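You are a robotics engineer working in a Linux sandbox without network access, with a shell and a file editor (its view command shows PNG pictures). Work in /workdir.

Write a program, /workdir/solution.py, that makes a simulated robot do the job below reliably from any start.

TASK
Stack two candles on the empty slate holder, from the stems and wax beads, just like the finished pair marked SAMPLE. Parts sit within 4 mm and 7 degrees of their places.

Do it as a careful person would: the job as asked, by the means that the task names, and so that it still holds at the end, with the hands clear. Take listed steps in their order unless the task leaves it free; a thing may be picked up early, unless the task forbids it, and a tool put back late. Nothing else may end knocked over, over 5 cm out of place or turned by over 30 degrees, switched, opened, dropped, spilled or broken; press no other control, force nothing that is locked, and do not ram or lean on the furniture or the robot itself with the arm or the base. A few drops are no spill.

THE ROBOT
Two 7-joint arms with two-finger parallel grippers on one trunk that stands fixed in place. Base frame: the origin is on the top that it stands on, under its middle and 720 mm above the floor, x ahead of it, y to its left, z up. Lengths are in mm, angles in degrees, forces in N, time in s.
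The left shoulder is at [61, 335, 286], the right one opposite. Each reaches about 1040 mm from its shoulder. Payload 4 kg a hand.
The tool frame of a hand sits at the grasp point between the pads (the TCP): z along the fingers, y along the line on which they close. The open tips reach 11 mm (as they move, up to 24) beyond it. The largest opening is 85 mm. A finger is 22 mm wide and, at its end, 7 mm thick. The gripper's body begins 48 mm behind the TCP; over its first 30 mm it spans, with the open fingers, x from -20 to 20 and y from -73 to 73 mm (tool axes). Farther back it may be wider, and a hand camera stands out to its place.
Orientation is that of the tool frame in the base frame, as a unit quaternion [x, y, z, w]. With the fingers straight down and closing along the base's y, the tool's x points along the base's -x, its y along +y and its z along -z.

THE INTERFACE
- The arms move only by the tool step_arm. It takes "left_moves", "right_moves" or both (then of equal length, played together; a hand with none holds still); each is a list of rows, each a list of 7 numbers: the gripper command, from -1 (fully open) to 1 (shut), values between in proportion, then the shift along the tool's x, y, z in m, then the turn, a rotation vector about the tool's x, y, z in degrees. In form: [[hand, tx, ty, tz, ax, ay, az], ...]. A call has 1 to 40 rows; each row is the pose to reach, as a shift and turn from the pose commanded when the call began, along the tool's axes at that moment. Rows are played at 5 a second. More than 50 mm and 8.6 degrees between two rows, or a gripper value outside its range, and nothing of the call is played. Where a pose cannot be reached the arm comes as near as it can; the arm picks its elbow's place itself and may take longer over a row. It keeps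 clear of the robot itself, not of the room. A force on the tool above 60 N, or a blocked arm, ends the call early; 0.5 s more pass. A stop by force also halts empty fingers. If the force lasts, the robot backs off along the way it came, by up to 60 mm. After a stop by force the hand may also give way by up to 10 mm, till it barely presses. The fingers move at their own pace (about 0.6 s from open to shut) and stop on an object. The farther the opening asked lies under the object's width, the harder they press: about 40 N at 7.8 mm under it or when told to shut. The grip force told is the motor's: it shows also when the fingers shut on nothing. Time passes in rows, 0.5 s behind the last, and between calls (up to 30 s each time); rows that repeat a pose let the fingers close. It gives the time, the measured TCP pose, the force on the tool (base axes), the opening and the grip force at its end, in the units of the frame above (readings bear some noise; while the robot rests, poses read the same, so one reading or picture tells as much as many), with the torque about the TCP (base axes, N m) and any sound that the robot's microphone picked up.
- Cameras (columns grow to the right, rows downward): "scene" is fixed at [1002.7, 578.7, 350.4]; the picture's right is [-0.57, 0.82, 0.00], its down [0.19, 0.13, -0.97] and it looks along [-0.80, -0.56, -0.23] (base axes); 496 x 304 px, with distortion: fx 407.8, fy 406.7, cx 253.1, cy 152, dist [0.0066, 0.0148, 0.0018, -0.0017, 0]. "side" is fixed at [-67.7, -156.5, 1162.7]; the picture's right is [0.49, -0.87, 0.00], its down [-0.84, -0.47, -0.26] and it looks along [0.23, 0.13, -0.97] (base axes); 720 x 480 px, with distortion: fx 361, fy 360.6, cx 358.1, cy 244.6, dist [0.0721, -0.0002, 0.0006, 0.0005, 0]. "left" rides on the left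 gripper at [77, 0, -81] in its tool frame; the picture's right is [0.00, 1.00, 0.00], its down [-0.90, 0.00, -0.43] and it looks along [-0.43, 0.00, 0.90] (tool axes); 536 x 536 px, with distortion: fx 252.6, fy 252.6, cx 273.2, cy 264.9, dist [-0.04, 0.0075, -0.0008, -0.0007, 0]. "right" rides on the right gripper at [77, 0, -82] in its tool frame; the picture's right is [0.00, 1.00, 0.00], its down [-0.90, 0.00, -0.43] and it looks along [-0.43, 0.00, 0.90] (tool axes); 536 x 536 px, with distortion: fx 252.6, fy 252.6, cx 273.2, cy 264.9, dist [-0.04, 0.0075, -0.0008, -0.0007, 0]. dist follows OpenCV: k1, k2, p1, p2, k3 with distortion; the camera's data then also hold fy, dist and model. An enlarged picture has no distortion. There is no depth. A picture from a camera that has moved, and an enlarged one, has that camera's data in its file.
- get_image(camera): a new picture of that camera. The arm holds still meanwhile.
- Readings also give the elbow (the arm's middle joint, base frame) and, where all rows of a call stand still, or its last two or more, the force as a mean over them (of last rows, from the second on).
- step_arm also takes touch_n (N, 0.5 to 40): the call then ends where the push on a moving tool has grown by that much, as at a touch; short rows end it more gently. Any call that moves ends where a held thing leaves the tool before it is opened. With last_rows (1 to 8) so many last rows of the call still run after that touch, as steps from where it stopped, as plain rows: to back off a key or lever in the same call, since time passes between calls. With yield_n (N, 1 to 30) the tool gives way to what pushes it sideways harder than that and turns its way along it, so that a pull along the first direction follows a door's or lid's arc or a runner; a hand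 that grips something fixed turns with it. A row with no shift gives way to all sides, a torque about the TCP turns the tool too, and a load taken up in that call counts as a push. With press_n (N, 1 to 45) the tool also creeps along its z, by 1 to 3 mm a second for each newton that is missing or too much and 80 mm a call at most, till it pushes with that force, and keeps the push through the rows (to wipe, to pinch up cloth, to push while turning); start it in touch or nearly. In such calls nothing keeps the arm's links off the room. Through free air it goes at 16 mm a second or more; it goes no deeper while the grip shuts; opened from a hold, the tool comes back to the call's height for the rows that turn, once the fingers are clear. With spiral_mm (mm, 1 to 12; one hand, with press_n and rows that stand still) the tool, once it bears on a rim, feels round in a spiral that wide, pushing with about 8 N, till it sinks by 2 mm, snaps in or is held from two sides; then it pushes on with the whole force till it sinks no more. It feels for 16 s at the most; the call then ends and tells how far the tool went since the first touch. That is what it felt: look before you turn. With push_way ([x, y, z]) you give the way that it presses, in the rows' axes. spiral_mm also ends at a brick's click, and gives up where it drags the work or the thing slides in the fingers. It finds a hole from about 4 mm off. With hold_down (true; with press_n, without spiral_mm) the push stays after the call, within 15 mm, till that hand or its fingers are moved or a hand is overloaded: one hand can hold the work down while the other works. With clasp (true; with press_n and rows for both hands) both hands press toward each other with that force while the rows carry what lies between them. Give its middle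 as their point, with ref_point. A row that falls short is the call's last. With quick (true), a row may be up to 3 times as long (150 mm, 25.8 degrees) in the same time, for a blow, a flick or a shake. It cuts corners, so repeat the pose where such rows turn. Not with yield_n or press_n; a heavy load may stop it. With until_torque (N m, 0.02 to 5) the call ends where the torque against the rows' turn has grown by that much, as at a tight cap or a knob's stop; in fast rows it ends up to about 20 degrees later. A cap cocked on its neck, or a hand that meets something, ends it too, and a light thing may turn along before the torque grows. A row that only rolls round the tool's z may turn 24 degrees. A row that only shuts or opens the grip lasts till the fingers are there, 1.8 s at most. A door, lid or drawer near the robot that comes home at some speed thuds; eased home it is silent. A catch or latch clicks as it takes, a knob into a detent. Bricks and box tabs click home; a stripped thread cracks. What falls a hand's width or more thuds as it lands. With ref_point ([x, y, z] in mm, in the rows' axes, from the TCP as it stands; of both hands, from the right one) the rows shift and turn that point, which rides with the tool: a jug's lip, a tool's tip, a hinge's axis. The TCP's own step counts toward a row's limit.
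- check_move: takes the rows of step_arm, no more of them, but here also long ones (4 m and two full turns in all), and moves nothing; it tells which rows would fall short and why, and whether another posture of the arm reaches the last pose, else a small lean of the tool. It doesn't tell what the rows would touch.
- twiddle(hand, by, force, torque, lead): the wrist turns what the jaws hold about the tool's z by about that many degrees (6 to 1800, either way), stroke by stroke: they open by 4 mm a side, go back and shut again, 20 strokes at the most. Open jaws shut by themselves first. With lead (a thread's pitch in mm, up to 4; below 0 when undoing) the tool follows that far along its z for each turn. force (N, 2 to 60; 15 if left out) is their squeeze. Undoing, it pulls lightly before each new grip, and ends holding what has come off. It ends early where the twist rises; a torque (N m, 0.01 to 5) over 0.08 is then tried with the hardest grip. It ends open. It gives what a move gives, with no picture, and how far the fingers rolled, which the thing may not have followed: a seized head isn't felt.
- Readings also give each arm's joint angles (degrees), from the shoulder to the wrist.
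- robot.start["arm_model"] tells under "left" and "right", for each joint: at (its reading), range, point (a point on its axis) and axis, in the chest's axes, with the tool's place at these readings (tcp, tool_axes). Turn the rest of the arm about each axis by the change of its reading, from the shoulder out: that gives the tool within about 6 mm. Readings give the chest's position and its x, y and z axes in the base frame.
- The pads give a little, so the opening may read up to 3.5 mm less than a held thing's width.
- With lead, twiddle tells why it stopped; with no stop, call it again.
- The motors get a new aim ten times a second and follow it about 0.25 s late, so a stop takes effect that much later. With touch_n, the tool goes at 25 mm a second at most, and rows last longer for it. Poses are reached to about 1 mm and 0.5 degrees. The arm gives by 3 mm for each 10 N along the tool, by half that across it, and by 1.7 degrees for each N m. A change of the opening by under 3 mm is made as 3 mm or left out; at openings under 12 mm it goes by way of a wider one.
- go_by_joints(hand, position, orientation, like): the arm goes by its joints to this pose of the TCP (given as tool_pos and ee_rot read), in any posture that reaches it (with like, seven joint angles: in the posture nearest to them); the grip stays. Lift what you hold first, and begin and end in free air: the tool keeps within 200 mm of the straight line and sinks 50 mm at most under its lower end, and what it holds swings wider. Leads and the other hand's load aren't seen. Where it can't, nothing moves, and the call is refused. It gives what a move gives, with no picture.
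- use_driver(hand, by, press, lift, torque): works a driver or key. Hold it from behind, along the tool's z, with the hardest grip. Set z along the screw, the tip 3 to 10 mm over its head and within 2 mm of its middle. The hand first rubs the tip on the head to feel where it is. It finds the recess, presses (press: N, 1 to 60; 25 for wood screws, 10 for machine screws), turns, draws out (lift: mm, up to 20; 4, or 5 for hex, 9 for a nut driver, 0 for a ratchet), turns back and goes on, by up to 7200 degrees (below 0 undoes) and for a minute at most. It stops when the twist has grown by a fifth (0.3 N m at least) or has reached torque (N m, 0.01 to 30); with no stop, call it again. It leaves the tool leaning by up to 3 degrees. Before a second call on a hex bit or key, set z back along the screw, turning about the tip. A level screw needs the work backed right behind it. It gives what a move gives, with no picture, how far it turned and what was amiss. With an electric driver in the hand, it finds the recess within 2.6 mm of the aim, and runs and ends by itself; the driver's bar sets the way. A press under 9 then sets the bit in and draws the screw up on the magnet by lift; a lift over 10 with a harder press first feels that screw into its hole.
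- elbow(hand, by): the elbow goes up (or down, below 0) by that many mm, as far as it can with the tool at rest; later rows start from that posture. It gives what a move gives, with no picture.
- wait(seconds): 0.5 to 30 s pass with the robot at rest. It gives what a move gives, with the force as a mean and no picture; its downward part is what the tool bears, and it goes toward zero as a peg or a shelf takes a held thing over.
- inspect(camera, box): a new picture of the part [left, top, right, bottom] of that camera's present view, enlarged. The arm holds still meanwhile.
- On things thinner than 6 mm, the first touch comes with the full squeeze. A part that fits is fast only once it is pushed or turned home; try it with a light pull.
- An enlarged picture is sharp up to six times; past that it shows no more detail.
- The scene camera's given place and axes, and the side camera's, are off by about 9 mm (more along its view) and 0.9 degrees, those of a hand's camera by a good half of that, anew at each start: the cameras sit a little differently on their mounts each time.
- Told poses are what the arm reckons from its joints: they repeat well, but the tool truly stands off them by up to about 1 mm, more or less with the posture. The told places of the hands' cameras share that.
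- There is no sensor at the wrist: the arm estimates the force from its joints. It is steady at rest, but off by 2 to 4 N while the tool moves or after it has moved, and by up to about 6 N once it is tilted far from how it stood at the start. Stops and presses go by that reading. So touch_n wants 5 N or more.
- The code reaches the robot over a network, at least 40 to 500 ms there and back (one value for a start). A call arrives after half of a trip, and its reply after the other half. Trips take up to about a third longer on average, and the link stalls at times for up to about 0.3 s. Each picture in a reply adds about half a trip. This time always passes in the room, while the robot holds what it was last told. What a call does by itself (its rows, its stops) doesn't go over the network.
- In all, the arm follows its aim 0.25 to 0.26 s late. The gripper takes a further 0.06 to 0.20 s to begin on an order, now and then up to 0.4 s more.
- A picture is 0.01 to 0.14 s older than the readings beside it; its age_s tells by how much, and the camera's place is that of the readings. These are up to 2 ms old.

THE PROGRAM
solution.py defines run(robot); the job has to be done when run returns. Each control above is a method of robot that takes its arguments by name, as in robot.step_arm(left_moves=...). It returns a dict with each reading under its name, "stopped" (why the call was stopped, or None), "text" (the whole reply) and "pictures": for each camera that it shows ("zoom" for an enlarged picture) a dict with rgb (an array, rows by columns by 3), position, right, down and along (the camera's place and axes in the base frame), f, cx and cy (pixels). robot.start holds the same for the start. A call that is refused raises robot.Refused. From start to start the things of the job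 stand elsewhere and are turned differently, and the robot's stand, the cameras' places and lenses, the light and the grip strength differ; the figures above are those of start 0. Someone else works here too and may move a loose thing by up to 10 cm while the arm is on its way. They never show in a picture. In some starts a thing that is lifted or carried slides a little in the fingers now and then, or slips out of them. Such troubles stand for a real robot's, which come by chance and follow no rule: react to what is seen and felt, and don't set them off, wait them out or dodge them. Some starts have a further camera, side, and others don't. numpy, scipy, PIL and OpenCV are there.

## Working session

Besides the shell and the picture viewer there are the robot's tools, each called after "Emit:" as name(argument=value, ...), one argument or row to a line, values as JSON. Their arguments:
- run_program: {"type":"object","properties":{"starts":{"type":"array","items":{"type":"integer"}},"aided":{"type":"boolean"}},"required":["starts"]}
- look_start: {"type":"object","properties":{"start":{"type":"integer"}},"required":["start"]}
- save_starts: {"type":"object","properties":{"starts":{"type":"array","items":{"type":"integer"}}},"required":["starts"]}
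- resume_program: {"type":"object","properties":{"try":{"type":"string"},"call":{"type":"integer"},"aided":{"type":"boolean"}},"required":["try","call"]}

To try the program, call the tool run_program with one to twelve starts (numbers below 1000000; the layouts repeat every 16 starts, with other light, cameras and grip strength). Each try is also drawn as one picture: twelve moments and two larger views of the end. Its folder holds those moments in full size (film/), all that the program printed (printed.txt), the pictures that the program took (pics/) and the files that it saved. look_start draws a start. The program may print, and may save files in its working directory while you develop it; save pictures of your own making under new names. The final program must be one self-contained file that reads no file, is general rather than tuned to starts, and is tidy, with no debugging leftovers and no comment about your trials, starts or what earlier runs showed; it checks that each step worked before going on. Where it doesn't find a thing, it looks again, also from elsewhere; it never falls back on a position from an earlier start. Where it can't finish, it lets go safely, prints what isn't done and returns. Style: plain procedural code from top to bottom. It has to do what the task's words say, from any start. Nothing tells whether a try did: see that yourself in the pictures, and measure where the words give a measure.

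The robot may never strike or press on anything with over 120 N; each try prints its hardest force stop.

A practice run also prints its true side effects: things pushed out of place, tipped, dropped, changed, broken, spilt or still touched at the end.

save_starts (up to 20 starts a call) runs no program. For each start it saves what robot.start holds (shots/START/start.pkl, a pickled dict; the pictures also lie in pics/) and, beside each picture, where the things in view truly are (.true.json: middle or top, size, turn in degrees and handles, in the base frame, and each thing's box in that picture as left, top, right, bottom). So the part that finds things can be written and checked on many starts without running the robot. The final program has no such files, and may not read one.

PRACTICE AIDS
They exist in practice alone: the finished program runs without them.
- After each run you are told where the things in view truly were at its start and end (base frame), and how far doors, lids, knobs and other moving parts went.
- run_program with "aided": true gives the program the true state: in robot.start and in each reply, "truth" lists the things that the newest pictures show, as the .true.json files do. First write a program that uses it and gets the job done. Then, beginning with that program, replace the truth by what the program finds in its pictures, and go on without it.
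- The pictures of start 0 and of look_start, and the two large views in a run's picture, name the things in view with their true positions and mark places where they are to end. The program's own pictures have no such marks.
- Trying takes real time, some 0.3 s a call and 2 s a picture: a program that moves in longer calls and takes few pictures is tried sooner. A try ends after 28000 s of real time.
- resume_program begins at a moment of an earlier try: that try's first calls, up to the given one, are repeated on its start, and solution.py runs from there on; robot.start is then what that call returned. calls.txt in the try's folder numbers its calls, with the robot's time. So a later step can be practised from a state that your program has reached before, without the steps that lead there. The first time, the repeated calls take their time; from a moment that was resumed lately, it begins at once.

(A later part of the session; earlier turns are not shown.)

```bash
cd /workdir && cat src/00_head.py src/10_kin.py src/20_move.py
```

```text
import cv2
import numpy as np
from scipy.optimize import least_squares
from scipy.spatial.transform import Rotation

UP = np.array([0.0, 0.0, 1.0])
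JOINT_RESERVE = np.array([8, 8, 8, 3, 8, 6, 8])
FRAME_BLOCKS = [[60, -330, 0, 0, 0, 47, 0, 240], [60, 330, 0, 0, 0, 47, 0, 240],
                [20, -330, 0, 18, 28, 6, 0, 85], [20, 330, 0, 18, 28, 6, 0, 85],
                [60, -332, 0, 0, 0, 62, 225, 335], [60, 332, 0, 0, 0, 62, 225, 335],
                [0, 0, 0, 0, 0, 52, 0, 48], [0, 0, 0, 0, 0, 47, 48, 90],
                [20, 0, 0, 50, 25, 3, 85, 109], [-60, 0, 0, 20, 0, 37, 85, 121]]
FRAME_RODS = [([-6, 0, 110], [-235, 0, 980], 23), ([-230, 0, 900], [-230, 0, 1100], 130)]
WALL_NORMAL, WALL = np.array([-0.7071, 0.7071, 0.0]), 430.0
LINK_FLOOR = 70.0
PATH_GAPS = [30.0, 24.0, 18.0]
JOINT_WEIGHT = np.array([1.0, 1.2, 0.9, 1.0, 0.6, 0.6, 0.25])
PARKED = {"left": [-45, 5, 0, 100, 0, 75], "right": [-50, 5, 0, 100, 0, 75]}
STEM_LENGTH, STEM_RADIUS = 146.0, 5.0
SLATE_TOP, SOCKET_TOP, BOARD_TOP = 14.0, 34.0, 6.0
SIZES = dict(disc=(25, 16), saucer=(22.5, 20), drum=(16.5, 22), ball=(18, 28), cone=(19, 26), stem=(5, 146))
KINDS = dict(blue="disc", white="disc", yellow="saucer", purple="saucer", green="drum", orange="drum", pink="ball", teal="ball", red="cone", brown="cone")
TABLE_COLOUR = np.array([0.54, 0.615, 0.525])
BORE = 5.65
STEM_TIP = [(5, 56), (2.8, 65)]
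SLATE, BOARD = (100, 42.5), (117.5, 77.5)
SOCKET_X, SOCKET_RADIUS = 55.0, 15.0
PROFILES = dict(disc=[(24, -8), (25, -4.5), (25, 4.5), (24, 8)],
                saucer=[(13, -10), (22.5, -4.7), (22.5, 4.7), (13, 10)],
                drum=[(15, -11), (16.5, -9.5), (16.5, 9.5), (15, 11)],
                ball=[(np.sqrt(18 ** 2 - z ** 2), z) for z in np.linspace(-14, 14, 9)],
                cone=[(17, -13), (19, -11), (19, -5), (8.5, 13)])
# Ranges of hue, saturation and value.
PALETTE = dict(blue=[(217, 234), (0.42, 1), (0.15, 2)], white=[(0, 360), (0, 0.14), (0.58, 2)],
               yellow=[(45, 64), (0.47, 1), (0.4, 2)], purple=[(280, 300), (0.36, 1), (0.15, 2)],
               green=[(98, 118), (0.41, 1), (0.15, 2)], orange=[(21, 32), (0.58, 1), (0.55, 2)],
               pink=[(342, 360), (0.22, 0.5), (0.4, 2)], teal=[(165, 182), (0.45, 1), (0.12, 2)],
               red=[(-3, 10), (0.6, 1), (0.22, 2)], brown=[(19, 30), (0.55, 0.75), (0.12, 0.47)],
               board=[(21, 31), (0.4, 0.55), (0.33, 0.68)], slate=[(0, 360), (0, 0.06), (0.24, 0.46)],
               cream=[(40, 55), (0.24, 0.46), (0.44, 2)])
CELL = 2.5
GRID = np.stack(np.meshgrid(np.arange(-520, 760, CELL), np.arange(-720, 560, CELL)), -1)
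TABLE_FRONT = -365.0
# ---------------------------------------------------------------- geometry helpers

def unit(v):
    v = np.asarray(v, float)
    return v / np.maximum(np.linalg.norm(v, axis=-1, keepdims=True), 1e-9)


def norm(v):
    return np.linalg.norm(v, axis=-1)


def angle_between(a, b):
    return np.degrees(np.arccos(np.clip((unit(a) * unit(b)).sum(-1), -1, 1)))


def turn(axis, degrees):
    return Rotation.from_rotvec(np.multiply.outer(np.radians(degrees), unit(axis))).as_matrix()


def frame_of(axis):
    """Three axes as columns, the last along the given one."""
    side = unit(np.cross([0, 1.0, 0] if abs(axis[1]) < 0.9 else [1.0, 0, 0], axis))
    return np.column_stack([side, np.cross(axis, side), axis])


def hand_axes(heading, lean):
    """The tool leans out of the vertical towards a heading, camera uppermost, jaws level."""
    return turn(UP, heading) @ turn([0, 1, 0], -np.asarray(lean, float)) @ np.diag([1.0, -1, -1])


# ---------------------------------------------------------------- arm kinematics

def read_arm(start, hand):
    """The arm's model, with its joints kept off their ends and away from singular postures."""
    arm = {key: np.array(value, float) for key, value in start["arm_model"][hand].items()}
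    arm["axis"], arm["chest"] = unit(arm["axis"]), np.array(start["chest position"], float)
    arm["low"] = np.maximum(arm["range"][:, 0] + JOINT_RESERVE, [-180, -25, -115, 20, -130, 14, -180])
    arm["high"] = np.minimum(arm["range"][:, 1] - JOINT_RESERVE, [180, 100, 115, 180, 130, 180, 180])
    return arm


def forward(arm, q):
    """Tool places, tool axes, joint points and joint axes for rows of joint angles."""
    q = np.atleast_2d(q)
    R = np.tile(np.eye(3), (len(q), 1, 1))
    shift = np.tile(arm["chest"], (len(q), 1))
    points, axes = [], []
    for i in range(7):
        point, axis = arm["point"][i], arm["axis"][i]
        points.append(R @ point + shift)
        axes.append(R @ axis)
        R = R @ turn(axis, q[:, i] - arm["at"][i])
        shift = points[-1] - R @ point
    return R @ arm["tcp"] + shift, R @ arm["tool_axes"].T, np.stack(points, 1), np.stack(axes, 1)


def follow(arm, q, p, R, steps=4):
    """The joint angles nearest to q that reach the poses, and which of them are in range."""
    q = np.atleast_2d(q).astype(float)
    for step in range(steps + 1):
        at, now, points, axes = forward(arm, q)
        miss = np.hstack([(p - at) / 300, Rotation.from_matrix(R @ now.transpose(0, 2, 1)).as_rotvec()])
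        if step < steps:
            J = np.concatenate([np.cross(axes, (at[:, None] - points) / 300), axes], 2)
            gain = np.linalg.solve(J.transpose(0, 2, 1) @ J + 1e-4 * np.eye(6), miss[..., None])
            q = q + np.clip(np.degrees((J @ gain)[..., 0]), -25, 25)
    return q, (norm(miss) < 4e-3) & (joint_room(arm, q) > 0)


def joint_room(arm, q):
    """Degrees left to the nearest joint end, less a reserve."""
    return np.minimum(q - arm["low"], arm["high"] - q).min(-1)


def postures(arm, p, R):
    """Elbow-up postures for each pose: the pose's index and the joint angles."""
    _, rest, points, axes = (a[0] for a in forward(arm, np.zeros(7)))
    sign = np.sign(axes[:, 1] + axes[:, 2])
    shoulder = points[1]
    upper, fore = points[3, 2] - points[1, 2], points[5, 2] - points[3, 2]
    line = p - R[:, :, 2] * norm(arm["tcp"] - arm["point"][5]) - shoulder
    length = norm(line)
    swings = np.radians(np.arange(-60, 61, 15))
    index = np.repeat(np.flatnonzero((length > 235) & (length < upper + fore - 10)), len(swings))
    if not len(index):
        return index, np.zeros((0, 7))
    swing = np.resize(swings, len(index))[:, None]
    line, length = line[index], length[index, None]
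    side = unit(np.cross(UP, line))
    along = (upper ** 2 - fore ** 2 + length ** 2) / (2 * length)
    out = np.cross(unit(line), side) * np.cos(swing) + side * np.sin(swing)
    elbow = unit(line) * along + out * np.sqrt(upper ** 2 - along ** 2)
    hinge = unit(np.cross(elbow, line))
    upper_axes = np.stack([np.cross(hinge, unit(elbow)), hinge, unit(elbow)], 2)
    bend = angle_between(elbow, line - elbow)
    wrist_axes = (upper_axes @ turn([0, 1, 0], bend)).transpose(0, 2, 1) @ R[index] @ rest.T
    q = np.column_stack([euler_zyz(upper_axes), bend, euler_zyz(wrist_axes)])
    leaning_back = q * [1, -1, 1, 1, 1, 1, 1] + [180, 0, 180, 0, 0, 0, 0]
    q, index = np.vstack([q, leaning_back]), np.tile(index, 2)
    q = (q * sign + 180) % 360 - 180
    near = joint_room(arm, q) > -5
    if not near.any():
        return index[near], q[near]
    q, good = follow(arm, q[near], p[index[near]], R[index[near]], 3)
    return index[near][good], q[good]


def euler_zyz(R):
    return np.degrees(np.column_stack([np.arctan2(R[:, 1, 2], R[:, 0, 2]), np.arccos(np.clip(R[:, 2, 2], -1, 1)),
                                       np.arctan2(R[:, 2, 1], -R[:, 2, 0])]))


# ---------------------------------------------------------------- clearances

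def tip_reach(opening):
    """How far the finger tips stand out beyond the TCP."""
    return float(np.interp(opening, [0, 20, 43, 60, 75, 85], [24, 23.8, 22, 19, 15, 11]))


def hand_balls(opening):
    """The hand as balls [x, y, z, radius] in the tool frame."""
    gap, tip = opening / 2, tip_reach(opening)
    half = [[x, gap + 3.5, tip - 3.5, 3.5] for x in (-7.5, 0, 7.5)]
    half += [[x, gap + 7, tip - back, 7] for x in (-4.5, 4.5) for back in (13, 25, 37)]
    knee, root = np.array([gap + 21, tip - 55]), np.array([57, -72 - opening / 6])
    half += [[x, *(knee + (root - knee) * k), 12] for x in (-6, 6) for k in (0, 0.5, 1)]
    half += [[0, 24, -85, 20], [0, 14, -66, 19], [62, 30, -153, 19]]
    middle = [[0, 0, -125, 41], [0, 0, -165, 41], [-41, 0, -96, 21], [-41, 0, -112, 21],
              [12, 0, -56, 8], [82, 0, -99, 20], [52, 0, -116, 10], [62, 0, -153, 19]]
    return np.array(half + [[x, -y, z, r] for x, y, z, r in half] + middle)


def placed(balls, p, R):
    """Tool-frame balls at each of the poses."""
    centres = p[:, None] + balls[:, :3] @ R.transpose(0, 2, 1)
    return np.concatenate([centres, np.broadcast_to(balls[:, 3:], centres.shape[:2] + (1,))], 2)


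def link_balls(p, points):
    """Upper arm (6 balls), forearm (6) and wrist (3) for each posture."""
    runs = [(points[:, 1], points[:, 3], np.linspace(0.2, 1, 6), [50, 48, 48, 48, 52, 64]),
            (points[:, 3], points[:, 5], np.linspace(0.17, 1, 6), [52, 44, 42, 42, 46, 54]),
            (points[:, 5], p, np.array([0.13, 0.25, 0.36]), [44, 40, 39])]
    centres = np.concatenate([a[:, None] + (b - a)[:, None] * k[:, None] for a, b, k, _ in runs], 1)
    radii = np.concatenate([run[3] for run in runs]).astype(float)
    return np.concatenate([centres, np.broadcast_to(radii[:, None], centres.shape[:2] + (1,))], 2)


def gap_to_blocks(balls, blocks):
    """Least gap to upright blocks [x, y, heading, half length, half width, rounding, bottom, top]."""
    gap = np.full(balls.shape[:-1], 999.0)
    for x, y, heading, long, wide, rounding, bottom, top in blocks:
        c, s = np.cos(np.radians(heading)), np.sin(np.radians(heading))
        dx, dy = balls[..., 0] - x, balls[..., 1] - y
        flat = np.hypot(np.maximum(abs(c * dx + s * dy) - long, 0), np.maximum(abs(c * dy - s * dx) - wide, 0)) - rounding
        high = np.maximum(bottom - balls[..., 2], balls[..., 2] - top)
        gap = np.minimum(gap, np.hypot(np.maximum(flat, 0), np.maximum(high, 0)) + np.minimum(np.maximum(flat, high), 0))
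    return (gap - balls[..., 3]).min(-1)


def gap_to_rod(balls, a, b, radius):
    a, b = np.asarray(a, float)[..., None, :], np.asarray(b, float)[..., None, :]
    k = np.clip(((balls[..., :3] - a) * (b - a)).sum(-1) / ((b - a) ** 2).sum(-1), 0, 1)
    return (norm(balls[..., :3] - a - (b - a) * k[..., None]) - balls[..., 3] - radius).min(-1)


def gap_to_frame(balls):
    """Least gap to the robot's fixed parts: arm bases and camera mast."""
    return np.minimum.reduce([gap_to_blocks(balls, FRAME_BLOCKS)] + [gap_to_rod(balls, *rod) for rod in FRAME_RODS])
# ---------------------------------------------------------------- moving the arms

def call(job, name, **arguments):
    reply = getattr(job["robot"], name)(**arguments)
    if "left_tool_pos" in reply:
        job["now"] = reply
    return reply


def other(hand):
    return "left" if hand == "right" else "right"


def joints(job, hand):
    return np.array(job["now"][hand + "_joint angles"], float)


def tool_pose(job, hand):
    return np.array(job["now"][hand + "_tool_pos"], float), Rotation.from_quat(job["now"][hand + "_ee_rot"]).as_matrix()


def opening_of(job, hand):
    return float(job["now"][hand + "_opening"])


def arm_rods(job, hand, q):
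    """An arm as thick rods, for the other arm to keep away from."""
    p, R, points, _ = (a[0] for a in forward(job["arms"][hand], q))
    return [(points[1], points[3], 62), (points[3], points[5], 56), (points[5], p - 140 * R[:, 2], 45),
            (p - 150 * R[:, 2] + 20 * R[:, 0], p - 45 * R[:, 2], 85)]


def gaps(job, hand, q, balls, blocks, rods):
    """For each posture the least gap to the robot itself, and the least gap to the things."""
    p, R, points, _ = forward(job["arms"][hand], q)
    tool, links = placed(balls, p, R), link_balls(p, points)
    both = np.concatenate([tool, links], 1)
    own = [gap_to_frame(both[:, np.r_[:len(balls), len(balls) + 3:len(balls) + 15]]),
           gap_to_rod(tool, points[:, 1], points[:, 3], 48),
           (WALL - both[..., :3] @ WALL_NORMAL - both[..., 3]).min(1),
           (links[..., 2] - links[..., 3]).min(1) - LINK_FLOOR]
    own += [gap_to_rod(both, *rod) - 15 for rod in rods]
    return np.minimum.reduce(own), gap_to_blocks(both, blocks)


def find_path(job, hand, start, goal, balls):
    """Postures from start to goal such that the straight joint moves between them are clear."""
    arm, ends, blocks = job["arms"][hand], np.array([start, goal]), obstacles(job)
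    rods = arm_rods(job, other(hand), joints(job, other(hand)))
    own_end, things_end = gaps(job, hand, ends, balls, blocks, rods)
    lowest = min(forward(arm, ends)[0][:, 2].min() - 10, 110)

    def clear_share(a, b, margin):
        """How much of each straight move from a row of a to a row of b is clear."""
        a, b = np.broadcast_arrays(np.atleast_2d(a), np.atleast_2d(b))
        counts = (norm((b - a) * JOINT_WEIGHT) / 2.5).astype(int) + 1
        done, alive = np.zeros(len(a), int), np.arange(len(a))
        while len(alive):
            k = np.minimum((done[alive, None] + np.arange(1, 9)) / counts[alive, None], 1)
            q = (a[alive, None] + (b - a)[alive, None] * k[..., None]).reshape(-1, 7)
            own, things = gaps(job, hand, q, balls, blocks, rods)
            away = norm((q[:, None] - ends) * JOINT_WEIGHT)
            good = own > np.minimum((own_end - 2 + 0.4 * np.maximum(away - 6, 0)).min(1), margin)
            good &= things > np.minimum((things_end - 2 + 0.6 * np.maximum(away - 3, 0)).min(1), margin)
            good &= forward(arm, q)[0][:, 2] > lowest
            run = np.cumprod(good.reshape(-1, 8), 1).sum(1)
            done[alive] += run
            alive = alive[(run == 8) & (done[alive] < counts[alive])]
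        return np.minimum(done / counts, 1)

    if clear_share(start, goal, PATH_GAPS[0])[0] == 1:
        return [goal]
    trees = [([start], [-1]), ([goal], [-1])]
    for attempt, margin in enumerate(np.repeat(PATH_GAPS, 8)):
        aims = start + (goal - start) * job["random"].random((24, 1)) + job["random"].normal(size=(24, 7)) * (10 + 3 * attempt)
        aims, tips = np.clip(aims, arm["low"], arm["high"]), []
        for nodes, parents in trees[::1 if attempt % 2 else -1]:
            known = np.array(nodes)
            nearest = norm((aims[:, None] - known) * JOINT_WEIGHT).argmin(1)
            share = clear_share(known[nearest], aims, margin)
            aims = known[nearest] + (aims - known[nearest]) * share[:, None]
            tips.append(len(nodes) + np.arange(len(aims)))
            nodes += list(aims)
            parents += list(nearest)
        if (share == 1).any():
            halves = [[], []]
            for half, (nodes, parents), tip in zip(halves, trees, tips[::1 if attempt % 2 else -1]):
                at = tip[(share == 1).argmax()]
                while at >= 0:
                    half.append(nodes[at])
                    at = parents[at]
            rest, path = halves[0][::-1] + halves[1][1:], []
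            while len(rest) > 1:
                reach = np.flatnonzero(clear_share(rest[0], rest[1:], margin) == 1)
                rest = rest[(reach[-1] if len(reach) else 0) + 1:]
                path.append(rest[0])
            return path
    return None
```

```bash
cd /workdir && cat src/25_go.py src/30_see.py src/35_find.py
```

```text
def grip_value(opening):
    return float(np.clip(1 - opening / 42.5, -1, 1))


def set_opening(job, hand, opening):
    job["grip"][hand] = grip_value(opening)
    call(job, "step_arm", **{hand + "_moves": [[job["grip"][hand], 0, 0, 0, 0, 0, 0]] * 3})


def straight_rows(job, hand, p, R, step):
    at, now = tool_pose(job, hand)
    shift = now.T @ (p - at)
    spin = np.zeros(3) if R is None else Rotation.from_matrix(now.T @ R).as_rotvec(degrees=True)
    count = int(min(40, max(norm(shift) / step, norm(spin) / 4) + 1))
    return [[job["grip"][hand], *(shift * k / 1000), *(spin * k)] for k in np.arange(1, count + 1) / count]


def glide(job, hand, p, R=None, step=14.0, **options):
    """A straight move; tells whether it ran to its end."""
    reply = call(job, "step_arm", **{hand + "_moves": straight_rows(job, hand, p, R, step)}, **options)
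    return reply["stopped"] is None


def in_reach(job, hand, p, R=None):
    return "fall short" not in call(job, "check_move", **{hand + "_moves": straight_rows(job, hand, p, R, 8.0)})["text"]


def carried_balls(job, hand):
    """The hand with whatever it holds."""
    balls = hand_balls(opening_of(job, hand))
    held = job["held"][hand]
    return balls if held is None else np.vstack([balls, thing_balls(held)])


def travel(job, hand, goal):
    """Takes the arm to a posture along a clear path; tells whether it got there."""
    arm, holding = job["arms"][hand], job["held"][hand] is not None
    for _ in range(3):
        path = find_path(job, hand, joints(job, hand), goal, carried_balls(job, hand))
        if path is None:
            return False
        on_course = True
        for corner in path:
            start = joints(job, hand)
            for q in legs(arm, start, corner):
                p, R = (a[0] for a in forward(arm, q)[:2])
                try:
                    reply = call(job, "go_by_joints", hand=hand, position=p.tolist(), like=q.tolist(),
                                 orientation=Rotation.from_matrix(R).as_quat().tolist())
                except job["robot"].Refused as refusal:
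                    trace("refused", refusal, q.round())
                    on_course = False
                    break
                if holding and lost_hold(job, hand):
                    return False
                off = norm(forward(arm, joints(job, hand))[2][0] - forward(arm, q)[2][0]).max()
                if reply["stopped"] or off > 35 or abs(joints(job, hand) - q).max() > 45:
                    trace("off course", reply["stopped"], q.round(), joints(job, hand))
                    on_course = False
                    break
            if not on_course:
                break
        if on_course:
            return True
    return False


def legs(arm, start, end):
    """Postures along a straight joint move, spaced so that the tool stays near the chord of each leg."""
    for count in range(1, 9):
        q = start + (end - start) * np.linspace(0, 1, 2 * count + 1)[:, None]
        p = forward(arm, q)[0]
        bulge = p[1::2] - (p[:-1:2] + p[2::2]) / 2
        if norm(bulge).max() < 35 and abs(end - start)[:6].max() / count < 70 and abs(end - start)[6] / count < 130:
            break
    return q[2::2]


def parked(job, hand):
    return np.append(PARKED[hand], np.clip(joints(job, hand)[6], -160, 160))


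def park(job, hand):
    return abs(joints(job, hand) - parked(job, hand)).max() < 15 or travel(job, hand, parked(job, hand))


def lost_hold(job, hand):
    return opening_of(job, hand) < 0.55 * job["held"][hand]["width"]
# ---------------------------------------------------------------- pictures

def make_view(job, hand, picture):
    """A picture without distortion or colour cast, with its camera's data."""
    rgb = np.asarray(picture["rgb"], np.float32) / 255
    if "dist" in picture:
        lens = np.array([[picture["f"], 0, picture["cx"]], [0, picture["fy"], picture["cy"]], [0, 0, 1]])
        square = np.array([[picture["f"], 0, picture["cx"]], [0, picture["f"], picture["cy"]], [0, 0, 1]])
        maps = cv2.initUndistortRectifyMap(lens, np.array(picture["dist"], float), None, square, rgb.shape[1::-1], cv2.CV_32FC1)
        rgb = cv2.remap(rgb, *maps, cv2.INTER_CUBIC, borderMode=cv2.BORDER_REPLICATE).clip(0, 1)
        hue, strength, value = cv2.split(cv2.cvtColor(cv2.blur(rgb, (5, 5)), cv2.COLOR_RGB2HSV))
        table = (abs(hue - 120) < 45) & (abs(strength - 0.18) < 0.11) & (value > 0.3)
        if table.mean() > 0.03:
            job["gain"][hand] = TABLE_COLOUR / np.median(rgb[table], 0)
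    rgb = np.minimum(rgb * job["gain"][hand], job["gain"][hand].min()).astype(np.float32)
    view = dict(hand=hand, f=picture["f"], middle=np.array([picture["cx"], picture["cy"]]), maps={},
                told=(np.array(picture["position"], float), np.column_stack([picture[key] for key in ("right", "down", "along")])),
                hsv=cv2.cvtColor(cv2.GaussianBlur(rgb, (0, 0), 0.8), cv2.COLOR_RGB2HSV),
                lab=cv2.GaussianBlur(cv2.cvtColor(rgb / 1.5, cv2.COLOR_RGB2Lab), (0, 0), 0.6))
    set_mount(view, job["mount_error"][hand])
    p, R = tool_pose(job, hand)
    view["free"] = np.ones(rgb.shape[:2], np.float32)
    for part in hand_parts(opening_of(job, hand)):
        corners = cv2.convexHull(project(view, p + part @ R.T).clip(-9999, 9999).astype(np.int32))
        cv2.fillConvexPoly(view["free"], corners, 0)
    return view


def hand_parts(opening):
    """The parts of the hand that its camera sees, as corners of convex bodies."""
    gap, tip = opening / 2, tip_reach(opening)
    pad = box(12, 4.5, tip - 39, tip + 1) + [0, gap + 3.5, 0]
    bone = np.vstack([box(9, 5, tip - 39, tip - 14) + [0, gap + 9, 0], box(15, 9, tip - 50, tip - 36) + [0, gap + 15, 0]])
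    link = np.vstack([box(21, 18, tip - 50, tip - 43) + [0, gap + 14, 0], box(24, 34, -100, -85) + [0, 41, 0]])
    return [part * [1, side, 1] for part in (pad, bone, link) for side in (-1, 1)] + [box(25, 40, -100, -48)]


def set_mount(view, error):
    """Corrects the told camera by the mount's error: a shift and a rotation vector in the camera's axes."""
    eye, axes = view["told"]
    view["eye"], view["axes"] = eye + axes @ error[:3], axes @ Rotation.from_rotvec(error[3:], degrees=True).as_matrix()


def project(view, points):
    local = (points - view["eye"]) @ view["axes"]
    return view["middle"] + view["f"] * local[..., :2] / np.maximum(local[..., 2:], 1)


def sample(image, pixels):
    """The image at rows of pixels; zero outside of it."""
    return cv2.remap(image, np.clip(pixels, -9, 9999).astype(np.float32), None, cv2.INTER_LINEAR)


def likeness(view, colour):
    """For each pixel, from 0 to 1, how well it fits a colour of the palette."""
    if colour not in view["maps"]:
        hue, strength, value = cv2.split(view["hsv"])
        hues, strengths, values = PALETTE[colour]
        off_hue = abs((hue - np.mean(hues) + 180) % 360 - 180) - (hues[1] - hues[0]) / 2
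        off = [off_hue / 8] + [np.maximum(low - x, x - high) / 0.08 for x, (low, high) in ((strength, strengths), (value, values))]
        view["maps"][colour] = (1 - np.maximum.reduce(off)).clip(0, 1).astype(np.float32)
    return view["maps"][colour]


# ---------------------------------------------------------------- fitting shapes to edges

def ring(radius, z, count=48, x=0.0):
    """Points and tangents of a level circle."""
    angles = np.arange(count) * 2 * np.pi / count
    cos, sin, zero = np.cos(angles), np.sin(angles), np.zeros(count)
    return np.column_stack([x + radius * cos, radius * sin, zero + z, -sin, cos, zero])


def revolved(profile):
    return np.vstack([ring(1.0014 * radius, z)[:, :3] for radius, z in profile])


def box(long, wide, bottom, top):
    return np.array([[x, y, z] for x in (-long, long) for y in (-wide, wide) for z in (bottom, top)], float)


def outline(points, eye, count):
    """Evenly spread points and tangents on the outline of a convex body, as seen from the eye."""
    local = (points - eye) @ frame_of(unit(eye - points.mean(0)))
    flat = local[:, :2] / np.maximum(-local[:, 2:], 1) * 1000
    hull = cv2.convexHull(flat.astype(np.float32), returnPoints=False)[:, 0]
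    loop = np.append(hull, hull[0])
    way = np.append(0, np.cumsum(norm(np.diff(flat[loop], axis=0)) + 1e-9))
    at = (np.arange(count) + 0.5) / count * way[-1]
    k = np.searchsorted(way, at) - 1
    along = points[loop[k + 1]] - points[loop[k]]
    return np.hstack([points[loop[k]] + along * ((at - way[k]) / (way[k + 1] - way[k]))[:, None], unit(along)])


def contours(thing, eye, fine):
    """The edges that a thing shows to an eye in its own frame, in groups: points with tangents, and colour if an outline."""
    if thing["kind"] == "board":
        return [(outline(box(*BOARD, 0, BOARD_TOP), eye, 120), "board")]
    if thing["kind"] == "holder":
        groups = [(outline(box(SLATE[0] - 0.3, SLATE[1] - 0.3, 1, SLATE_TOP - 1), eye, 110), "slate")]
        for x, parts in zip((-SOCKET_X, SOCKET_X), thing["stacks"]):
            radii = [SOCKET_RADIUS, 6.0][:max(2 - len(parts), 0)]
            groups += [(np.vstack([ring(radius, SOCKET_TOP, 24, x) for radius in radii]), None)] if radii else []
        return groups
    if thing["kind"] == "stem":
        body = [(STEM_RADIUS, thing["hidden"] - STEM_LENGTH / 2)] + STEM_TIP
        groups = [(outline(revolved(body), eye, 90), "cream")]
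        return groups + [(np.vstack([ring(*STEM_TIP[-1], 16), ring(1.0, STEM_LENGTH / 2, 10)]), None)] * int(fine)
    profile, up = PROFILES[thing["kind"]], np.sign(eye[2])
    groups = [(outline(revolved(profile), eye, 72), thing["name"])]
    radius, z = profile[-1 if up > 0 else 0]
    if abs(eye[2] - z) > 0.3 * norm(eye) and not fine:
        groups.append((ring(BORE, z, 28), None))
    elif abs(eye[2] - z) > 0.3 * norm(eye):
        face = [ring(BORE + 1, z, 28), ring(BORE, z - up, 28)] + [ring(radius, z, 36)] * (thing["kind"] != "saucer")
        far = ring(BORE, up - z, 40)
        crossing = far[:, :2] + (eye[:2] - far[:, :2]) * 2 * (z - up) / (eye[2] - far[0, 2])
        far = far[norm(crossing) < BORE - 0.5]
        groups += [(np.vstack(face), None)] + [(far, None)] * (len(far) > 8)
    return groups


def find_edges(view, pixels, normals, free, colour, reach):
    """Along each normal: the way in pixels to the edge that best agrees with the others, and its contrast."""
    half = round(3.5 * reach) + 4
    steps = np.arange(-half - 5, half + 6) / 2
    lines = pixels[:, None] + normals[:, None] * steps[:, None]
    lab = sum(sample(view["lab"], lines + normals[:, None, ::-1] * [k, -k]) for k in (-1, 0, 1)) / 3
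    contrast = norm(lab[:, 6:-4] - lab[:, 4:-6] + lab[:, 7:-3] - lab[:, 3:-7]) / 2
    peak = (contrast >= np.roll(contrast, 1, 1)) & (contrast > np.roll(contrast, -1, 1))
    worth = (peak * contrast ** 2 / (contrast ** 2 + 6) * (1 + contrast / 60) * free[:, None]).astype(np.float32)
    if colour:
        like = sample(likeness(view, colour), lines)
        worth *= 0.4 + np.maximum(like[:, :-10] - like[:, 10:], 0)
    grid = np.linspace(-1, 1, 11)
    shifts = np.stack(np.meshgrid(grid, grid, [-0.3, -0.15, 0, 0.15, 0.3]), -1).reshape(-1, 3)
    expected = 2 * reach * (shifts[:, :2] @ normals.T + shifts[:, 2:]) + half
    blur, rows = max(0.35 * reach, 1.2), np.arange(len(pixels))
    spread = cv2.GaussianBlur(worth, (0, 1), blur)
    votes = spread[rows, expected.round().astype(int)].sum(1) * (1 - 0.12 * (shifts ** 2 @ [1, 1, 8]))
    near = worth * np.exp(-((np.arange(2 * half + 1) - expected[votes.argmax(), :, None]) / (2 * blur)) ** 2)
    k = near[:, 1:-1].argmax(1) + 1
    before, top, after = (contrast[rows, k + i] for i in (-1, 0, 1))
    way = (k - half + np.clip(0.5 * (after - before) / np.maximum(2 * top - before - after, 1e-6), -0.5, 0.5)) / 2
    return way, top * (near[rows, k] > 0.01)


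def fit(views, thing, freedom, reach, pivot=0.0):
    """The thing, moved till its contours lie on edges, with the share of them that do.

    Freedom is how far it may be off along x, y, z (mm) and about them (degrees); reach is how far edges are sought (mm)."""
    thing, moved, freedom = dict(thing), np.zeros(8), np.array([*freedom, 0.4, 0.8])
    for span in np.append(np.geomspace(reach, 0.4, 6), 0.4):
        centre, axes = thing["centre"], thing["axes"]
        hinge, rows, found = centre + axes[:, 2] * pivot, [], ([], [])
        for view in views:
            scale = view["f"] / max((centre - view["eye"]) @ view["axes"][:, 2], 40)
            width = np.clip(span * scale, 1.6, 30)
            for edge, colour in contours(thing, (view["eye"] - centre) @ axes, scale > 2.6):
                at, inner = centre + edge[:, :3] @ axes.T, int(colour is None)
                pixels, local = project(view, at), (at - view["eye"]) @ view["axes"]
                normals = unit(project(view, at + 0.1 * edge[:, 3:] @ axes.T) - pixels)[:, ::-1] * [-1, 1]
                free = sample(view["free"], pixels[None])[0] > 0.99
                way, contrast = find_edges(view, pixels + normals * (moved * freedom)[6 + inner], normals, free, colour, width)
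                pull = np.column_stack([normals, -(normals * local[:, :2]).sum(1) / local[:, 2]]) @ view["axes"].T
                pull *= view["f"] / local[:, 2:]
                bleed = np.tile(np.eye(2)[inner], (len(at), 1))
                change = np.column_stack([pull, np.radians(np.cross(at - hinge, pull)), bleed, way]) / width
                rows.append(np.column_stack([change, np.clip((contrast - 0.5) / 2, 0, 1)]))
                found[inner].append(np.where(free, (contrast > 1.2) & (abs(way) < max(0.9, 0.25 * scale)), np.nan))
        rows, step = np.vstack(rows), np.zeros(8)
        J, way = rows[:, :8] * freedom, rows[:, 8]
        for spread in (2.0, 1.0, 0.6, 0.4, 0.4):
            weight = 4 * rows[:, 9] / (1 + ((way - J @ step) / spread) ** 2) ** 2
            step = np.linalg.solve((J.T * weight) @ J + np.eye(8), (J.T * weight) @ way - moved)
        moved += step
        spin = Rotation.from_rotvec((step * freedom)[3:6], degrees=True).as_matrix()
        thing.update(centre=hinge + spin @ (centre - hinge) + (step * freedom)[:3], axes=spin @ axes)
    outer, inner = (np.concatenate(flags + [[]]) for flags in found)
    shares = [np.nansum(flags) / max(np.isfinite(flags).sum(), 0.5 * len(flags), 1) for flags in (outer, inner)]
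    return dict(thing, seen=np.isfinite(outer).mean(), outer=shares[0], inner=shares[1], bleed=(moved*freedom)[6:])


# ---------------------------------------------------------------- finding things

def from_above(view, image, z):
    """The image laid onto the level grid at a height."""
    lens = np.array([[view["f"], 0, view["middle"][0]], [0, view["f"], view["middle"][1]], [0, 0, 1]])
    plane = view["axes"].T @ np.column_stack([[CELL, 0, 0], [0, CELL, 0], np.append(GRID[0, 0], z) - view["eye"]])
    laid = cv2.warpPerspective(image * view["free"], lens @ plane, GRID.shape[1::-1], flags=cv2.INTER_LINEAR | cv2.WARP_INVERSE_MAP)
    cells = np.arange(len(GRID), dtype=np.float32)
    return laid * (plane[2, 0] * cells + plane[2, 1] * cells[:, None] + plane[2, 2] > 20)


def match_footprint(image, long, wide, rounding, heading=0.0, border=12.0):
    """How well a footprint is filled and its border is empty, at each place of the grid."""
    steps = np.arange(-(size := int((np.hypot(long, wide) + rounding + border) / CELL)), size + 1) * CELL
    x, y = np.moveaxis(np.stack(np.meshgrid(steps, steps), -1) @ turn(UP, heading)[:2, :2], 2, 0)
    out = np.hypot(np.maximum(abs(x) - long, 0), np.maximum(abs(y) - wide, 0)) - rounding
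    inside, around = out <= 0, (out > 3) & (out < border)
    return cv2.filter2D(image, -1, (inside / inside.sum() - around / around.sum()).astype(np.float32))


def peaks(score, count, least, spacing):
    """The best places of the grid on the table, with their cells."""
    score, found = score * (GRID @ WALL_NORMAL[:2] > TABLE_FRONT) * (GRID @ WALL_NORMAL[:2] < WALL), []
    while len(found) < count and score.max() > least:
        cell = np.unravel_index(score.argmax(), score.shape)
        found.append((GRID[cell], cell))
        score = score * (norm(GRID - GRID[cell]) > spacing)
    return found


def new_thing(name, kind, place, z, axes=np.eye(3), **more):
    return dict(name=name, kind=kind, centre=np.append(place[:2], z), axes=axes, **more)


def colour_share(view, bead):
    """How much of a bead's visible outline has its colour inside."""
    points = outline(revolved(PROFILES[bead["kind"]]), (view["eye"] - bead["centre"]) @ bead["axes"], 24)[:, :3]
    pixels = project(view, bead["centre"] + np.array([0.55 * points, 0.8 * points]) @ bead["axes"].T)
    free = sample(view["free"], pixels)
    return (sample(likeness(view, bead["name"]), pixels) * free).sum() / max(free.sum(), 1)


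def bead_merit(view, bead):
    """Above 0 for a fit that can be trusted."""
    return min(bead["seen"] - 0.55, bead["outer"] - 0.62, bead["inner"] - 0.45, colour_share(view, bead) - 0.25)


def spot_bead(job, view, name):
    """The bead of this colour, standing about upright anywhere in the view, or None."""
    radius, height = SIZES[KINDS[name]]
    score = match_footprint(from_above(view, likeness(view, name), 0.7 * height + 3), 0, 0, radius, border=14)
    for block in job["sample"]:
        score[norm(GRID - block[:2]) < 70] = 0
    fits = [fit([view], new_thing(name, KINDS[name], place, height / 2 + 3), [20, 20, 3, 10, 10, 0], 8)
            for place, _ in peaks(score, 3, 0.2, 25)]
    fits = [bead for bead in fits if bead_merit(view, bead) > 0]
    return max(fits, key=lambda bead: bead["outer"] + bead["inner"] + colour_share(view, bead), default=None)


def spot_slabs(views, colour, half, z, count):
    """Places and axes of the best rectangles of a colour in the views together."""
    laid = sum(from_above(view, likeness(view, colour), z) for view in views)
    seen = sum(from_above(view, 1.0, z) for view in views)
    headings = np.arange(0, 180, 6)
    scores = np.array([match_footprint(laid / np.maximum(seen, 1), *half, 0, heading) for heading in headings])
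    return [(place, turn(UP, headings[scores[:, row, column].argmax()]))
            for place, (row, column) in peaks(scores.max(0), count, 0.3, 2 * half[1])]


def spot_holder(job, views, stacks):
    fits = [fit(views, new_thing("holder", "holder", place, 0, axes, stacks=stacks), [20, 20, 3, 0, 0, 8], 10)
            for place, axes in spot_slabs(views, "slate", SLATE, SLATE_TOP, 3)
            if all(norm(place - block[:2]) > 80 for block in job["sample"])]
    return max(fits, key=lambda holder: holder["outer"] + holder["inner"], default=None)


def sockets_of(holder):
    return holder["centre"] + np.array([[-SOCKET_X, 0, SOCKET_TOP], [SOCKET_X, 0, SOCKET_TOP]]) @ holder["axes"].T


def calibrate(job, sightings):
    """Finds how the hand cameras sit on their mounts, from sightings (view, mark, place, height, its tolerance)."""
    marks = sorted({sighting[1] for sighting in sightings})
    pixels = [project(view, place) for view, _, place, _, _ in sightings]
    guesses = [np.median([place for _, name, place, _, _ in sightings if name == mark], 0) for mark in marks]
    views = {id(view): view for view, *_ in sightings}.values()

    def misses(x):
        for view in views:
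            set_mount(view, x[:6] if view["hand"] == "left" else x[6:12])
        places = dict(zip(marks, x[12:].reshape(-1, 3)))
        rows = [[*(project(view, places[mark]) - pixel) / 0.7, (places[mark][2] - z) / tolerance]
                for (view, mark, _, z, tolerance), pixel in zip(sightings, pixels)]
        return np.append(rows, x[:12] / np.tile([6, 6, 6, 0.6, 0.6, 0.6], 2))

    x = np.concatenate([job["mount_error"]["left"], job["mount_error"]["right"], *guesses])
    for loss in ("soft_l1", "cauchy"):
        x = least_squares(misses, x, loss=loss, f_scale=1.5, xtol=1e-4).x
    job["mount_error"] = dict(left=x[:6], right=x[6:12])
    return x, misses(x)
```

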